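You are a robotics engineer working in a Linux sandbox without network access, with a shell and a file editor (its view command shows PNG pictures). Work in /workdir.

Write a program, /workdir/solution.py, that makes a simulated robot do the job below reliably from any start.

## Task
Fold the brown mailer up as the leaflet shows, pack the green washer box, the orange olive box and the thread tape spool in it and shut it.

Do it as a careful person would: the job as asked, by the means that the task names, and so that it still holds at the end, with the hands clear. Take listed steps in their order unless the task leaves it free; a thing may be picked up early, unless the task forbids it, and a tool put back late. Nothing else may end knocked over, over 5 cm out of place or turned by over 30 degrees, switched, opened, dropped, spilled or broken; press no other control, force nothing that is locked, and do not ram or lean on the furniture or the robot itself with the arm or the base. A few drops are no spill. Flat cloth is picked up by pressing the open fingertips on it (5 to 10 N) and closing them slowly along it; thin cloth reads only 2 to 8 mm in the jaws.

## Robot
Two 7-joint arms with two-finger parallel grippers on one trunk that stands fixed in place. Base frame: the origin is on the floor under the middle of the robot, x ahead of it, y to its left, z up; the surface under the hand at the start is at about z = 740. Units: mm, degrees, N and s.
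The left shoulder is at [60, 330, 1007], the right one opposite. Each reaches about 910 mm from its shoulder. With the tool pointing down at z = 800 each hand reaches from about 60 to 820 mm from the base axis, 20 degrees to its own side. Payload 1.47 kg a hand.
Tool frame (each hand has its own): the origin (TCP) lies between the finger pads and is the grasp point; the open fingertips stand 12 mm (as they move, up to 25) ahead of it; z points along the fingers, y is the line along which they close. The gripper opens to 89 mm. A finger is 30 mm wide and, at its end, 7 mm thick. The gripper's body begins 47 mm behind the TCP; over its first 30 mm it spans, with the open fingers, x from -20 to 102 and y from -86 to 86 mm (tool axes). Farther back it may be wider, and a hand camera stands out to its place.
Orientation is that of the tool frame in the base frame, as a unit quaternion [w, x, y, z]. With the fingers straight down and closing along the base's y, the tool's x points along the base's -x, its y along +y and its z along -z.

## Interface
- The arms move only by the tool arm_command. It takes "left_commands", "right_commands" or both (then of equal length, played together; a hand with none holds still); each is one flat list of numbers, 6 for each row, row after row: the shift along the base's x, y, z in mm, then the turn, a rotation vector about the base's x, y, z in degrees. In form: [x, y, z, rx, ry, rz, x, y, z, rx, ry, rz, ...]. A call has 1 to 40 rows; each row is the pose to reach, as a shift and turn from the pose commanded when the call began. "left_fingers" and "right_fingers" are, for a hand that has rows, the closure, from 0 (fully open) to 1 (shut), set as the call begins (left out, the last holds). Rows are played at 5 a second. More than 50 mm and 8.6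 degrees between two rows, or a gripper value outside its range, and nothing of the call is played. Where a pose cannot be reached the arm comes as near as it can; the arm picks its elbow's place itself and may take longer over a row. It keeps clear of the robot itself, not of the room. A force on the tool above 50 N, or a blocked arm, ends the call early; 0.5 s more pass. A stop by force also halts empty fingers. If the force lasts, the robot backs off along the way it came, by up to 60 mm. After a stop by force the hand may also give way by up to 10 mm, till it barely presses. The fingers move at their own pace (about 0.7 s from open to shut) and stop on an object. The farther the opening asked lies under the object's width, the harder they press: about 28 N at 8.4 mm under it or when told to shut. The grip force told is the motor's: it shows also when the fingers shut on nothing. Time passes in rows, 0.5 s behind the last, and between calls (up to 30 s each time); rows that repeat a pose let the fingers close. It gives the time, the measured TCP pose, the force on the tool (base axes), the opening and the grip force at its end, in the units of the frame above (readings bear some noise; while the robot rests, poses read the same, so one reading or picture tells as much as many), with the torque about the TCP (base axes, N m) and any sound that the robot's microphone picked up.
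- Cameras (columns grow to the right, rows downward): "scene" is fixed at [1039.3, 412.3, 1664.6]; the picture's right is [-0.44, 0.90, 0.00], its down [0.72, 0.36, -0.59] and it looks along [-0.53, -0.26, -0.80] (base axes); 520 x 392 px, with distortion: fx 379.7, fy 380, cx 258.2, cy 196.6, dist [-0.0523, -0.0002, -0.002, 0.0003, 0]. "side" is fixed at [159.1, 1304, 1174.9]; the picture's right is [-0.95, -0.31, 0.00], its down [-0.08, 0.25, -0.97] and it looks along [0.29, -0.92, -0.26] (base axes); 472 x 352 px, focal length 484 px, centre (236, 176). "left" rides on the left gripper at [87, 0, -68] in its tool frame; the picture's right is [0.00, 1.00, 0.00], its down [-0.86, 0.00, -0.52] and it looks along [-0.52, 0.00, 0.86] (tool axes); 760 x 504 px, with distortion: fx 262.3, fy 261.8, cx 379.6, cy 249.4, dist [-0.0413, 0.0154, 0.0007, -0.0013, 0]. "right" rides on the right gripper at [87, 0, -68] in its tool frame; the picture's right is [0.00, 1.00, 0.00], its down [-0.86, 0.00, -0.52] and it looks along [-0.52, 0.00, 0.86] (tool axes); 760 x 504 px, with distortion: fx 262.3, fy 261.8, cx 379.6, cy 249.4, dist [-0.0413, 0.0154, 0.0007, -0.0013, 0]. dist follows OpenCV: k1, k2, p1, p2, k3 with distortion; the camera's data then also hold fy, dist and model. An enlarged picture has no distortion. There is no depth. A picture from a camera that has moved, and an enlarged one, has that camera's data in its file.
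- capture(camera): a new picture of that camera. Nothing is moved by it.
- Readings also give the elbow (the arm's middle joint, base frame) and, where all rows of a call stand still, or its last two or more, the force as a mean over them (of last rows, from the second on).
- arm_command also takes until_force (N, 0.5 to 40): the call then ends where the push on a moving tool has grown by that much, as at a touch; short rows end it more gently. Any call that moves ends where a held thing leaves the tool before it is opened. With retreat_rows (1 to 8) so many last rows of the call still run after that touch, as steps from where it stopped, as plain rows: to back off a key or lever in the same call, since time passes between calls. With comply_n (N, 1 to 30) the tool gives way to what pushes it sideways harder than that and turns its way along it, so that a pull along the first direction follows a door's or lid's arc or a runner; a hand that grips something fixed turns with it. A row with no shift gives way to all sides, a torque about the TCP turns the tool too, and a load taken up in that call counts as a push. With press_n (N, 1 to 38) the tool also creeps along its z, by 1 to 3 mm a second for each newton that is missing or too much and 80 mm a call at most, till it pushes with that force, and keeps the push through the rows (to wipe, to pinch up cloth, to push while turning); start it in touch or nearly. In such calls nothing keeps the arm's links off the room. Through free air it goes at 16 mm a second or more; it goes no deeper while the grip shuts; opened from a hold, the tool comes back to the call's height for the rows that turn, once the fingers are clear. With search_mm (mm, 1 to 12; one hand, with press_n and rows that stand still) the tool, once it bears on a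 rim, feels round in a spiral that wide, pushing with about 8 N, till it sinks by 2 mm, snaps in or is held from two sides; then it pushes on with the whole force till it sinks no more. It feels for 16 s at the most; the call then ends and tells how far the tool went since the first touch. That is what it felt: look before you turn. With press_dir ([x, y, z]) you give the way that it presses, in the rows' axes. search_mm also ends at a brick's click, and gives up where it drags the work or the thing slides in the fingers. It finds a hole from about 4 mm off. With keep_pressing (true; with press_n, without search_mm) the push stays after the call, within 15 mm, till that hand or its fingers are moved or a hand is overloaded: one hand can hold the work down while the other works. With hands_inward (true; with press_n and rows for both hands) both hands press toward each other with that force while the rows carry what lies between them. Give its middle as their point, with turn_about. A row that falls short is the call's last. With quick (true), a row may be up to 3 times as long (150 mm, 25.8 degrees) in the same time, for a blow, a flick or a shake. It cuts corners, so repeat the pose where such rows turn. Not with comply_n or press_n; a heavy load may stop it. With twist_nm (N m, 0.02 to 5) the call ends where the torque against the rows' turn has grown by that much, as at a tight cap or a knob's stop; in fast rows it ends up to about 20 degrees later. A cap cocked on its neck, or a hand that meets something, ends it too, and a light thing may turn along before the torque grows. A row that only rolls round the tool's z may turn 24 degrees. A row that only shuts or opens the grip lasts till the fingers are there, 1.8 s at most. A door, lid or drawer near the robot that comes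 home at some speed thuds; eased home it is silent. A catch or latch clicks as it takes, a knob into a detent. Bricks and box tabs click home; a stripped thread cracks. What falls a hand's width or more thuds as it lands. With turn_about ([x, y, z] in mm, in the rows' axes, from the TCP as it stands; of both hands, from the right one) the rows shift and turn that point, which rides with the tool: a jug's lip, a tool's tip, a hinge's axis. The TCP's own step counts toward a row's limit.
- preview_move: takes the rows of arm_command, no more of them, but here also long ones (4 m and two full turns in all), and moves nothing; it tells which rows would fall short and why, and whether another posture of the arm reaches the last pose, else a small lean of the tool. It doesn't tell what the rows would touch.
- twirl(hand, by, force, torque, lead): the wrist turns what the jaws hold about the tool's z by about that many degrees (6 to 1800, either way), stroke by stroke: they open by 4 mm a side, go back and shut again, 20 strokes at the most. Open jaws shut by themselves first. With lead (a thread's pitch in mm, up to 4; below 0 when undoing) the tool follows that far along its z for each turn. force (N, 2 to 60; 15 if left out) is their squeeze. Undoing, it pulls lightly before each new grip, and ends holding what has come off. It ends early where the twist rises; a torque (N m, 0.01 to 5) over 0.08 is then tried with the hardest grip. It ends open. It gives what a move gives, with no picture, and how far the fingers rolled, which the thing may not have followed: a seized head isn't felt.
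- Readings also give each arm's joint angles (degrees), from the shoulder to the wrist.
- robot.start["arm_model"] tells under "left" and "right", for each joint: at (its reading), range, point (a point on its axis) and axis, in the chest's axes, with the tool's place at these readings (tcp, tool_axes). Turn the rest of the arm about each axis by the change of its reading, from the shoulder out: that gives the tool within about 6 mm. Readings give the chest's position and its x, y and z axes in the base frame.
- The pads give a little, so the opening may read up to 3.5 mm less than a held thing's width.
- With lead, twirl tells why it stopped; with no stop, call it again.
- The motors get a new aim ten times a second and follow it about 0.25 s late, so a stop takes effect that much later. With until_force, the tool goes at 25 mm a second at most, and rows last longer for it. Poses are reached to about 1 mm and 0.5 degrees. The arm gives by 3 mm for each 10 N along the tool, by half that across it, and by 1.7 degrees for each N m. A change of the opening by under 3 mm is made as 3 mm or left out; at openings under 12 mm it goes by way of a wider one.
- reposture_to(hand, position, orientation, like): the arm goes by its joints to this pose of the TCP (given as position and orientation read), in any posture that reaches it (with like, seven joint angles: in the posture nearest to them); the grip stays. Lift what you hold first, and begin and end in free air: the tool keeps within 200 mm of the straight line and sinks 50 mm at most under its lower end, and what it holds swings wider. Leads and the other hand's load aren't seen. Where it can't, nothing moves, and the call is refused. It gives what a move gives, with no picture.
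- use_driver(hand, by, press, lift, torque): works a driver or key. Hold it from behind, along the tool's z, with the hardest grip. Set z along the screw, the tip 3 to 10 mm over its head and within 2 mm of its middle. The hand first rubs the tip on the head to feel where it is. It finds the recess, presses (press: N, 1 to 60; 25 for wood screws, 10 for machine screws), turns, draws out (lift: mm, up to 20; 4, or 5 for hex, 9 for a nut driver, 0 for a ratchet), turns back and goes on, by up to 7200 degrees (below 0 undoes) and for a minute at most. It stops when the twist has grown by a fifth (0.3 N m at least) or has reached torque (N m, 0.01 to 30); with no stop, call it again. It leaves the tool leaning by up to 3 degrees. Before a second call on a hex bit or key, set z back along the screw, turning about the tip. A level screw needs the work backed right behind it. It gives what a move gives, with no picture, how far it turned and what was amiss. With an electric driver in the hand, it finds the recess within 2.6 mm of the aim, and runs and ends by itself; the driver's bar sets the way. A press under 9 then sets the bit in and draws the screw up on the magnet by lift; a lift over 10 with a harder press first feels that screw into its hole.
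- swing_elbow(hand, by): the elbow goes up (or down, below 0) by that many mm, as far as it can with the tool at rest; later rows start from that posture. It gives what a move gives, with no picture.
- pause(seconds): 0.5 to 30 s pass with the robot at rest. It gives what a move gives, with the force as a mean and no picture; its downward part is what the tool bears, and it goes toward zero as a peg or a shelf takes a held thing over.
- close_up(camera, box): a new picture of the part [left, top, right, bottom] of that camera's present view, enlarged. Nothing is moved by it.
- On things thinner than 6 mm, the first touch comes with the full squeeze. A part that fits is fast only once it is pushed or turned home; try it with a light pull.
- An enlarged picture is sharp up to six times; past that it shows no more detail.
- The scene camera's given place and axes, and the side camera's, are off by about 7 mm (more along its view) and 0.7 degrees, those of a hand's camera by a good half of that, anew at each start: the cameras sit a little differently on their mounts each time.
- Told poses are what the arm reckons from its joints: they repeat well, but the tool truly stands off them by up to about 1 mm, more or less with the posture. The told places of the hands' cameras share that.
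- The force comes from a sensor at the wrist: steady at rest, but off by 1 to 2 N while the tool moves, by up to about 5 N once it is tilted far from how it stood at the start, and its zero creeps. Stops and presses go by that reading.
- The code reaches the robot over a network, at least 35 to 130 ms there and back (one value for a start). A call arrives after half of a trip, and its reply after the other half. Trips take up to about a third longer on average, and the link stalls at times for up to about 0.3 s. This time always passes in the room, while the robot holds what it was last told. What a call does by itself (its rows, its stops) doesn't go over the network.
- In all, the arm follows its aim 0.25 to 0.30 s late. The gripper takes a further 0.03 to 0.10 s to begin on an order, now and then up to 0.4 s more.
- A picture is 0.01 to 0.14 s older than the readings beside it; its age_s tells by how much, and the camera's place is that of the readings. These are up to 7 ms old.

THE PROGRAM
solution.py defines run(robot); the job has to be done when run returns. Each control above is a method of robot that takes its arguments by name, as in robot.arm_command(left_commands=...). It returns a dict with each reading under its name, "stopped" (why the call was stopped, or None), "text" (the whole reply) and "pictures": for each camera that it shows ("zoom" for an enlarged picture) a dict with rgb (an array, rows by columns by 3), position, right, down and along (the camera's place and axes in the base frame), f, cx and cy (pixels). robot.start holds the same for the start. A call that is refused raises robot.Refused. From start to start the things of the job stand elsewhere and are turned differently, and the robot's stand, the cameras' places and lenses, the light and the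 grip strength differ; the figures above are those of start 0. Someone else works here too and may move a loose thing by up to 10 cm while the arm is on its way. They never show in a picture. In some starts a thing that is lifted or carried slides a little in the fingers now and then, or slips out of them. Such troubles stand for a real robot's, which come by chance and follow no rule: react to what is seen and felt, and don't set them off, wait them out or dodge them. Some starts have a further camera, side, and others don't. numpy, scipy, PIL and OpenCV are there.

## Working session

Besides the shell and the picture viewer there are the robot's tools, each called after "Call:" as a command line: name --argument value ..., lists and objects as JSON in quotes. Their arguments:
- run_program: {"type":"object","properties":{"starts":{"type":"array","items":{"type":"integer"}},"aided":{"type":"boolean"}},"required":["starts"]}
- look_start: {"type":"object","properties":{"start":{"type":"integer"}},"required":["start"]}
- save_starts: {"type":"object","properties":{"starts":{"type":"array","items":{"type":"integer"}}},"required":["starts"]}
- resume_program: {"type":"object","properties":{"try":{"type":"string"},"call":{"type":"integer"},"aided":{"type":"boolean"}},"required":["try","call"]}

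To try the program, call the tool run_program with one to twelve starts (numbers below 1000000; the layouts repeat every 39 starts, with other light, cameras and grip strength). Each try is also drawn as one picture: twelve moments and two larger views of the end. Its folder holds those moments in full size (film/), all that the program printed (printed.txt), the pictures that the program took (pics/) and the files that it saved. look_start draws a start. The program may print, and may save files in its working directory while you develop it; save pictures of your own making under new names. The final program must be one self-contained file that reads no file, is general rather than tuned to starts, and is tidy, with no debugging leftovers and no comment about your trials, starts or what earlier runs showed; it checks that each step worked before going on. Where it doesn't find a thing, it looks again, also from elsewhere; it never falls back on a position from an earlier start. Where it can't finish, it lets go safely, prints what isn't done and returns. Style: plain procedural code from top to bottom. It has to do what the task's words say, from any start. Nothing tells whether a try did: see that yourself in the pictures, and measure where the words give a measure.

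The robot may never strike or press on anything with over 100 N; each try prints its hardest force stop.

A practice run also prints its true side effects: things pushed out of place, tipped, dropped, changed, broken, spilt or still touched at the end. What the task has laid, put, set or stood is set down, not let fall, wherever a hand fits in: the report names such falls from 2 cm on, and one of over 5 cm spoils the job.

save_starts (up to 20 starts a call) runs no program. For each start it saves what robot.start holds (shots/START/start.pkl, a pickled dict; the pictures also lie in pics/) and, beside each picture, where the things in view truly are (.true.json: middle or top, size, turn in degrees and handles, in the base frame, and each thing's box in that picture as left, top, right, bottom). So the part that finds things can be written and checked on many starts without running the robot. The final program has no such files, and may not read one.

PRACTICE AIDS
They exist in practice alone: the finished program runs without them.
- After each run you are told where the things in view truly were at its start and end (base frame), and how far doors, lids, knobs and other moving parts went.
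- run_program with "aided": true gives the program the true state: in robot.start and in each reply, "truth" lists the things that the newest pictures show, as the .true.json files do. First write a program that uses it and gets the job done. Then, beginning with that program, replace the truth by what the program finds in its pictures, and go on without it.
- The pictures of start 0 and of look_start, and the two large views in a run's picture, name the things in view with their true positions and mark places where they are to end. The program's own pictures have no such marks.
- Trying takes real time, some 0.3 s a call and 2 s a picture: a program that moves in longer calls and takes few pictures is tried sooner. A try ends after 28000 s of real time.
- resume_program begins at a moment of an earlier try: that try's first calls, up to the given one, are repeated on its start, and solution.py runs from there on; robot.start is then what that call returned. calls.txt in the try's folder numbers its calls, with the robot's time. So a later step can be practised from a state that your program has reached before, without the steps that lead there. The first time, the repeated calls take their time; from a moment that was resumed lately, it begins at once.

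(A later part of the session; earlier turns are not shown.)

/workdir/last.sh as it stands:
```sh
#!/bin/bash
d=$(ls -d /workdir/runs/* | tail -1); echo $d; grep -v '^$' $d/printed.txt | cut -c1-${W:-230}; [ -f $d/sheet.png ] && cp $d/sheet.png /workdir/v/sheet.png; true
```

```bash
cd /workdir && W=200 ./last.sh | tail -n +9; tail -3 $(ls -d runs/* | tail -1)/calls.txt
```

```text
hold t=132.9 | r tip [ 41.8 -56.1  35.1] err [-0.3  0.4  0.3] 0.2d F [ 0.  -0.1  1.1] op 2.9 q [ 42   7   2 139  -1  34 132]
ear t=144.6 | l tip [-59.2  45.5  33.8] err [ 0.2 -0.6  0.5] 0.2d F [-0.7 -0.2  0.5] op 0.0
left back ear   ANG bawa=55 frwa=90 Lbaea=140 ([420.0, -1.0, 742.0], -89.0, 0)
ear t=158.6 | l tip [-61.5 -33.3  23. ] err [ 0.1 -0.1  0.5] 0.3d F [-0.8  0.8 -0.2] op 0.0
left front ear   ANG bawa=58 frwa=90 Lbaea=74 Lfrea=156 ([419.0, -1.0, 741.0], -88.0, 0)
hold t=175.5 | l tip [-42.2 -56.8  35.2] err [-0.2 -0.3  0.4] 0.2d F [-0.1 -0.2  0.9] op 2.9 q [ 39   7   4 139  -1  34 135]
ear t=187.7 | r tip [59.3 45.3 33.1] err [-0.1 -0.7 -0.2] 0.3d F [ 0.8 -0.2  1.2] op 0.0
right back ear   ANG bawa=55 frwa=90 Lbaea=74 Lfrea=83 Rbaea=141 ([420.0, 0.0, 742.0], -88.0, 0)
ear t=203.1 | r tip [ 62.5 -32.3  23. ] err [0.8 0.8 0.5] 0.4d F [1.2 1.2 0.2] op 0.0
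right front ear   ANG bawa=57 frwa=90 Lbaea=74 Lfrea=83 Rbaea=75 Rfrea=157 ([419.0, -1.0, 742.0], -89.0, 0)
pinched t=217.3 | l tip [-41.9 -56.4  35.3] err [0.1 0.  0.5] 0.2d F [-0.3 -0.2  1.5] op 2.9 q [ 39   7   4 139  -1  34 136] | r tip [91.  13.9 28.9] err [ 0.5 -0.3  0. ] 0.2d F [-0.  -0.4  1.1] op 3.
pinched   ANG bawa=60 frwa=90 Lbaea=74 Lfrea=83 Rbaea=89 Rfrea=89 ([420.0, 0.0, 742.0], -89.0, 0)
pushed t=220.1 | l tip [-41.8 -56.1  35.3] err [0.1 0.4 0.5] 0.2d F [-0.2  1.7  0.9] op 2.9 q [ 39   7   4 139  -1  34 136] | r tip [87.8 10.6 24. ] err [-2.5  4.1 11. ] 1.2d F [ 1.7 -1.4 20.2] op 3.1
pushed   ANG bawa=67 frwa=90 Lbaea=74 Lfrea=83 Rbaea=93 Rfrea=93 ([420.0, 0.0, 741.0], -88.0, 0)
pushed t=222.7 | l tip [-41.7 -56.5  35.3] err [0.2 0.3 0.5] 1.0d F [0.2 2.7 1.3] op 3.1 q [ 39   8   4 139   0  34 135] | r tip [88.5  7.  14.4] err [-1.9  7.5 12.6] 1.3d F [ 1.5  1.9 21.5] op 3.1 q 
pushed   ANG bawa=79 frwa=92 Lbaea=74 Lfrea=83 Rbaea=91 Rfrea=92 ([419.0, 0.0, 742.0], -88.0, 0)
pushed t=225.2 | l tip [-41.8 -56.6  35.1] err [0.1 0.3 0.4] 1.2d F [0.5 3.1 1.3] op 3.6 q [ 39   8   4 139   0  34 135] | r tip [87.9  5.5  9.7] err [-2.5  8.9 13.9] 1.4d F [ 1.5  4.  23. ] op 3.1 q 
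pushed   ANG bawa=84 frwa=92 Lbaea=74 Lfrea=83 Rbaea=91 Rfrea=92 ([419.0, 0.0, 742.0], -88.0, 0)
pushed t=227.7 | l tip [-41.8 -56.8  35.2] err [0.1 0.1 0.5] 1.2d F [0.  2.5 1.6] op 3.6 q [ 39   8   4 139   0  34 135] | r tip [88.3  4.3  5.2] err [-2.1  9.6 14.4] 1.6d F [ 1.6  4.4 24. ] op 3.1 q 
pushed   ANG bawa=90 frwa=92 Lbaea=74 Lfrea=83 Rbaea=91 Rfrea=92 ([418.0, 0.0, 742.0], -88.0, 0)
settled t=231.9 | l tip [-42.1 -56.7  35.2] err [-0.2 -0.1  0.4] 0.5d F [-1.9 -0.5  1.3] op 3.1 | r tip [89.1  4.6  5.9] err [ 0.2 -0.   0.1] 0.0d F [ 1.6 -0.8  0.7] op 3.1
wide   ANG bawa=86 frwa=89 li=-13 Rbaea=90 Rfrea=90 ([423.0, 1.0, 742.0], -89.0, 0)
under t=252.5 | l tip [-242.5  -27.6   36.9] err [ 0.2 -0.5 -0.1] 0.2d F [ 0.2  0.3 -0.3] op 60.0 q [-17   6   3 153  69  55 -69] | r tip [ 89.3   4.7 117.8] err [0.4 0.2 0. ] 0.2d F [-0.1  0.  -0.4] 
plough(96.5, 52, 40) t=260.2 | l tip [-77.8 -26.7  75.4] err [-0.5  0.3  0.4] 0.2d F [-1.9 -0.5  0.3] op 60.4 q [  0  -1  20 153  93  43 -58] | r tip [89.2  4.4  7.4] err [ 0.3 -0.2  1.6] 0.1d F [1.  
(96.5, 52, 40)   ANG bawa=86 frwa=89 Lbaea=90 Lfrea=90 Linwa=11 Louwa=90 Lwato=42 Rbaea=90 Rfrea=90 ([420.0, 0.0, 742.0], -88.0, 0)
plough(96, 42, 90) t=265.2 | l tip [-65.3 -27.2  42.4] err [ 0.6 -0.2  0.4] 0.2d F [ 0.2 -0.4  1.5] op 60.4 q [ 13   6  26 142 -14  28  52] | r tip [89.2  4.1  7.3] err [ 0.3 -0.5  1.5] 0.1d F [ 0.8 -
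(96, 42, 90)   ANG bawa=86 frwa=89 Lbaea=90 Lfrea=90 Linwa=20 Louwa=90 Lwato=99 Rbaea=91 Rfrea=91 ([419.0, 0.0, 741.0], -88.0, 0)
   !! ['stopped in row 3 (left hand): the held thing left the tool; the commanded pose is now the measured one']
close20 t=271.5 | l tip [-85.8 -27.2  36. ] err [ 0.2 -0.1  0. ] 0.3d F [1.6 0.  1.6] op 20.8 | r tip [88.5  3.8  7.5] err [-0.3 -0.7  1.7] 0.2d F [-0.9 -0.4  0.3] op 3.1
close20   ANG bawa=86 frwa=89 Lbaea=90 Lfrea=90 Linwa=62 Louwa=90 Lwato=99 Rbaea=90 Rfrea=90 ([419.0, 1.0, 742.0], -89.0, 0)
squeezed t=274.5 | l tip [-88.1 -26.3  36.4] err [1.6 0.7 1.5] 0.7d F [3.2 0.7 2. ] op 19.6 | r tip [88.   3.6  7.5] err [-0.8 -1.   1.7] 0.2d F [-2.2 -0.9  0.2] op 3.1
squeezed   ANG bawa=86 frwa=89 Lbaea=89 Lfrea=89 Linwa=67 Louwa=89 Lwato=96 Rbaea=89 Rfrea=89 ([420.0, 3.0, 742.0], -89.0, 0)
down t=278.2 | l tip [-88.1 -26.1  36.4] err [1.6 0.9 6.5] 0.7d F [-0.2 -3.7 14. ] op 19.6 | r tip [88.3  3.5  7.5] err [-0.5 -1.1  1.7] 0.2d F [-2.1 -0.9  0.2] op 3.1
down   ANG bawa=86 frwa=89 Lbaea=89 Lfrea=90 Linwa=68 Louwa=89 Lwato=95 Rbaea=89 Rfrea=89 ([420.0, 2.0, 741.0], -89.0, 0)
down t=281.3 | l tip [-88.2 -26.   36.3] err [ 1.5  1.  11.4] 0.6d F [-4.3 -7.9 26.9] op 19.6 | r tip [88.5  3.4  7.5] err [-0.3 -1.1  1.7] 0.1d F [-1.5 -0.4 -0.1] op 3.1
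down   ANG bawa=86 frwa=89 Lbaea=89 Lfrea=90 Linwa=69 Louwa=89 Lwato=94 Rbaea=89 Rfrea=89 ([420.0, 2.0, 741.0], -89.0, 0)
test   ANG bawa=86 frwa=89 Lbaea=89 Lfrea=89 Linwa=67 Louwa=89 Lwato=92 Rbaea=89 Rfrea=89 ([420.0, 2.0, 741.0], -89.0, 0)
139 287.5 s arm_command
140 287.5 s close_up
141 290.9 s arm_command
```

```bash
cd /workdir && python3 -c "
from PIL import Image
im=Image.open('v/sheet.png');print(im.size);im.crop((0,660,1760,im.size[1])).resize((1320,int((im.size[1]-660)*.75))).save('v/t.png')"; tail -22 runs/024_start16/calls.txt
```

```text
(1760, 1650)
120 252.5 s arm_command
121 255.1 s arm_command
122 260.2 s arm_command
123 260.3 s close_up
124 265.2 s arm_command
125 265.3 s close_up
126 267.7 s arm_command
127 269.2 s arm_command
128 270.2 s arm_command
129 271.5 s arm_command
130 271.6 s close_up
131 274.5 s arm_command
132 274.6 s close_up
133 278.2 s arm_command
134 278.3 s close_up
135 281.3 s arm_command
136 281.4 s close_up
137 284.6 s arm_command
138 285.8 s arm_command
139 287.5 s arm_command
140 287.5 s close_up
141 290.9 s arm_command
```

View /workdir/v/t.png

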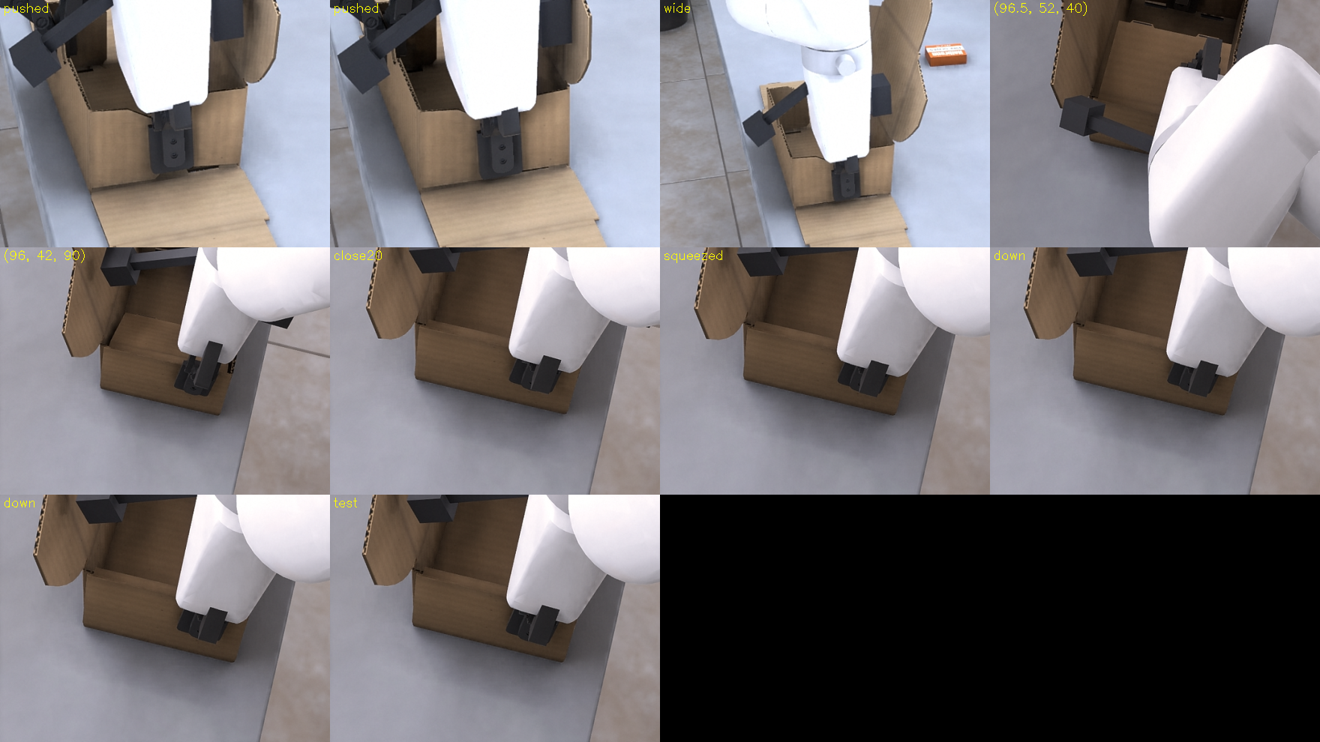

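```bash
cd /workdir; ls; cat core.py
```

```text
__pycache__
core.py
dbg.py
e1.py
e2.py
e3.py
e4.py
e5.py
e6.py
geo.py
k1.py
k2.py
k3.py
kin.py
last.sh
lib0.py
mk.sh
pics
r1.py
r2.py
runs
shots
solution.py
start0
steps.py
tools_truth.py
v
import cv2
import numpy as np
from scipy.spatial.transform import Rotation

HANDS = ('left', 'right')
SIGN = {'left': -1, 'right': 1}
OTHER = {'left': 'right', 'right': 'left'}
X, Y, Z = np.eye(3)
CARD = 3.0

# Each panel: the panel it hangs on, its outward direction and its crease's distance on the flat blank.
CREASES = {'front wall': ('base', -Y, 56.5), 'back wall': ('base', Y, 56.5),
           'lid': ('back wall', Y, 125.6), 'tuck flap': ('lid', Y, 235.0)}
for side, sign in SIGN.items():
    CREASES.update({f'{side} front ear': ('front wall', sign * X, 90.0),
                    f'{side} back ear': ('back wall', sign * X, 90.0),
                    f'{side} outer wall': ('base', sign * X, 93.3),
                    f'{side} wall top': (f'{side} outer wall', sign * X, 162.4),
                    f'{side} inner wall': (f'{side} wall top', sign * X, 169.1),
                    f'{side} lid wing': ('lid', sign * X, 82.0)})

LINKS = np.array([[0, 0, 0], [0, 0, 0], [0, 0, 293], [52.5, 0, 0], [-77.5, 0, 342.5], [0, 0, 0], [-76, 0, 97], [0, 0, 150]])
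LIMITS = np.array([[-175, 175], [-116, 118], [-175, 175], [-3, 181], [-175, 175], [-95, 178], [-175, 175]])

state = {}
aim = {}
fold = {}


class Failed(Exception):
    pass


# ---------------------------------------------------------------- geometry

def sin(a):
    return np.sin(np.radians(a))


def cos(a):
    return np.cos(np.radians(a))


def unit(v):
    return np.asarray(v, float) / np.linalg.norm(v)


def rot(v):
    return cv2.Rodrigues(np.radians(np.asarray(v, float)))[0]


def rotvec(R):
    return Rotation.from_matrix(R).as_rotvec(degrees=True)


def pose(p, R=np.eye(3)):
    T = np.eye(4)
    T[:3, :3], T[:3, 3] = R, p
    return T


def apply(T, points):
    return np.asarray(points, float) @ T[:3, :3].T + T[:3, 3]


def turn_about(point, v):
    R = rot(v)
    return pose(point - R @ point, R)


def between(A, B, t):
    return pose(A[:3, 3] + (B[:3, 3] - A[:3, 3]) * t, rot(rotvec(B[:3, :3] @ A[:3, :3].T) * t) @ A[:3, :3])


def panel(name, angles={}, mailer=None):
    """Takes flat-blank coordinates of a panel to the base frame."""
    if name == 'base':
        return state['mailer'] if mailer is None else mailer
    parent, out, at = CREASES[name]
    return panel(parent, angles, mailer) @ turn_about(out * at, np.cross(out, Z) * angles.get(name, fold[name]))


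def tool(point, z, x, ahead=0.0):
    """The tool pose that points along z, its camera toward x, with the point that far ahead of the TCP."""
    z = unit(z)
    x = unit(x - z * (x @ z))
    return pose(np.asarray(point, float) - ahead * z, np.column_stack([x, np.cross(z, x), z]))


def tips(opening):
    """How far the fingertips stand ahead of the TCP."""
    return 12 + 55 * (np.sqrt(1 - (opening / 110 - 0.15) ** 2) - 0.752)


def joints_for(hand, T, elbow=0.0, seeds=None):
    """Joint angles that reach a pose, and their margin to the limits."""
    best = None
    for seed in seeds or [[35, 15, elbow, 100, 0, 65, roll] for roll in (0, 120, -120)]:
        q = np.array(seed, float)
        for _ in range(60):
            p, R, axes, points = np.array([60, -330.0 * SIGN[hand], 1007]), np.eye(3), [], []
            for i in range(7):
                p, axis = p + R @ LINKS[i], Y if i % 2 else Z * SIGN[hand]
                axes.append(R @ axis)
                points.append(p)
                R = R @ rot(axis * q[i])
            p = p + R @ LINKS[7]
            error = np.r_[(T[:3, 3] - p) / 300, np.radians(rotvec(T[:3, :3] @ (R * [-1, -1, 1]).T))]
            if np.linalg.norm(error) < 1e-4:
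                break
            J = np.hstack([np.cross(axes, p - np.array(points)) / 300, axes]).T
            J[:, 2] = 0
            step = np.degrees(J.T @ np.linalg.solve(J @ J.T + 1e-3 * np.eye(6), error))
            q += step * min(1, 25 / np.abs(step).max())
        q[[0, 4, 6]] = (q[[0, 4, 6]] + 180) % 360 - 180
        margin = min((q - LIMITS[:, 0]).min(), (LIMITS[:, 1] - q).min()) - 1000 * np.linalg.norm(error)
        if best is None or margin > best[1]:
            best = q, margin
        if margin > 10:
            break
    return best


# ---------------------------------------------------------------- moving

def where(hand):
    w, x, y, z = state['reply'][hand + '_orientation']
    return pose(state['reply'][hand + '_position'], Rotation.from_quat([x, y, z, w]).as_matrix())


def opening(hand):
    return state['reply'][hand + '_opening']


def force(hand):
    reply = state['reply']
    return np.array(reply.get(hand + '_mean force', reply[hand + '_wrist_force']))


def move(paths, mm=40.0, deg=8.0, jaws={}, rest=0, holding=False, **options):
    """Plays the hands' paths together, that fast a row; jaws are openings. Returns why it stopped, if it did."""
    paths = {h: [aim[h]] + (list(p) if isinstance(p, list) else [p]) for h, p in paths.items()}
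    rows = {h: [] for h in paths}
    for i in range(1, max(map(len, paths.values()))):
        legs = {h: (p[min(i, len(p)) - 1], p[min(i, len(p) - 1)]) for h, p in paths.items()}
        count = max(max(np.linalg.norm(B[:3, 3] - A[:3, 3]) / mm, np.linalg.norm(rotvec(B[:3, :3] @ A[:3, :3].T)) / deg, 1)
                    for A, B in legs.values())
        count = int(np.ceil(count - 1e-6))
        for h, (A, B) in legs.items():
            rows[h] += [between(A, B, (k + 1) / count) for k in range(count)]
    rows = {h: r + r[-1:] * rest for h, r in rows.items()}
    while any(rows.values()):
        count = min([40] + [k for h, r in rows.items() for k, T in enumerate(r)
                            if np.linalg.norm(rotvec(T[:3, :3] @ aim[h][:3, :3].T)) > 165])
        call = {h + '_fingers': float(np.clip(1 - w / 88.8, 0, 1)) for h, w in jaws.items()}
        for h, r in rows.items():
            call[h + '_commands'] = [round(float(v), 3) for T in r[:count]
                                     for v in (*(T[:3, 3] - aim[h][:3, 3]), *rotvec(T[:3, :3] @ aim[h][:3, :3].T))]
        reply = state['reply'] = state['robot'].arm_command(**call, **options)
        why = reply['stopped'] or ('out of reach' if 'out of reach' in reply['text'] else None)
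        note(reply)
        for h, r in rows.items():
            aim[h] = where(h) if why or 'press_n' in options else r[:count][-1]
        if why and 'left the tool' in why and not holding:
            done = max(0, int(why.split('row ')[1].split()[0]) - 2)
            return move({h: r[done:] for h, r in rows.items()}, **options)
        if why:
            return why
        rows, jaws = {h: r[count:] for h, r in rows.items()}, {}
    return None


def go(paths, **options):
    """A move that has to arrive."""
    why = move(paths, **options)
    if why:
        raise Failed(f'a move was cut short: {why}')


def set_jaws(hand, width):
    go({hand: aim[hand]}, jaws={hand: width}, rest=3)


def shifted(hand, shift):
    """The hand's aim, shifted along the mailer's axes."""
    return pose(aim[hand][:3, 3] + state['mailer'][:3, :3] @ np.asarray(shift, float), aim[hand][:3, :3])


def swing_to(hand, T, width=None, elbow=0.0):
    """Goes by the joints to a pose in free air, in a posture that leaves room for what follows."""
    q = np.clip(joints_for(hand, T, elbow)[0], LIMITS[:, 0], LIMITS[:, 1])
    x, y, z, w = Rotation.from_matrix(T[:3, :3]).as_quat().tolist()
    state['reply'] = state['robot'].reposture_to(hand=hand, position=T[:3, 3].tolist(), orientation=[w, x, y, z], like=q.tolist())
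    note(state['reply'])
    if state['reply']['stopped']:
        aim[hand] = where(hand)
        raise Failed(f"a swing was cut short: {state['reply']['stopped']}")
    aim[hand] = T
    if width is not None:
        set_jaws(hand, width)


def begin(robot):
    state.update(robot=robot, reply=robot.start)
    aim.update({h: where(h) for h in HANDS})
    fold.update({name: 0.0 for name in CREASES})
```

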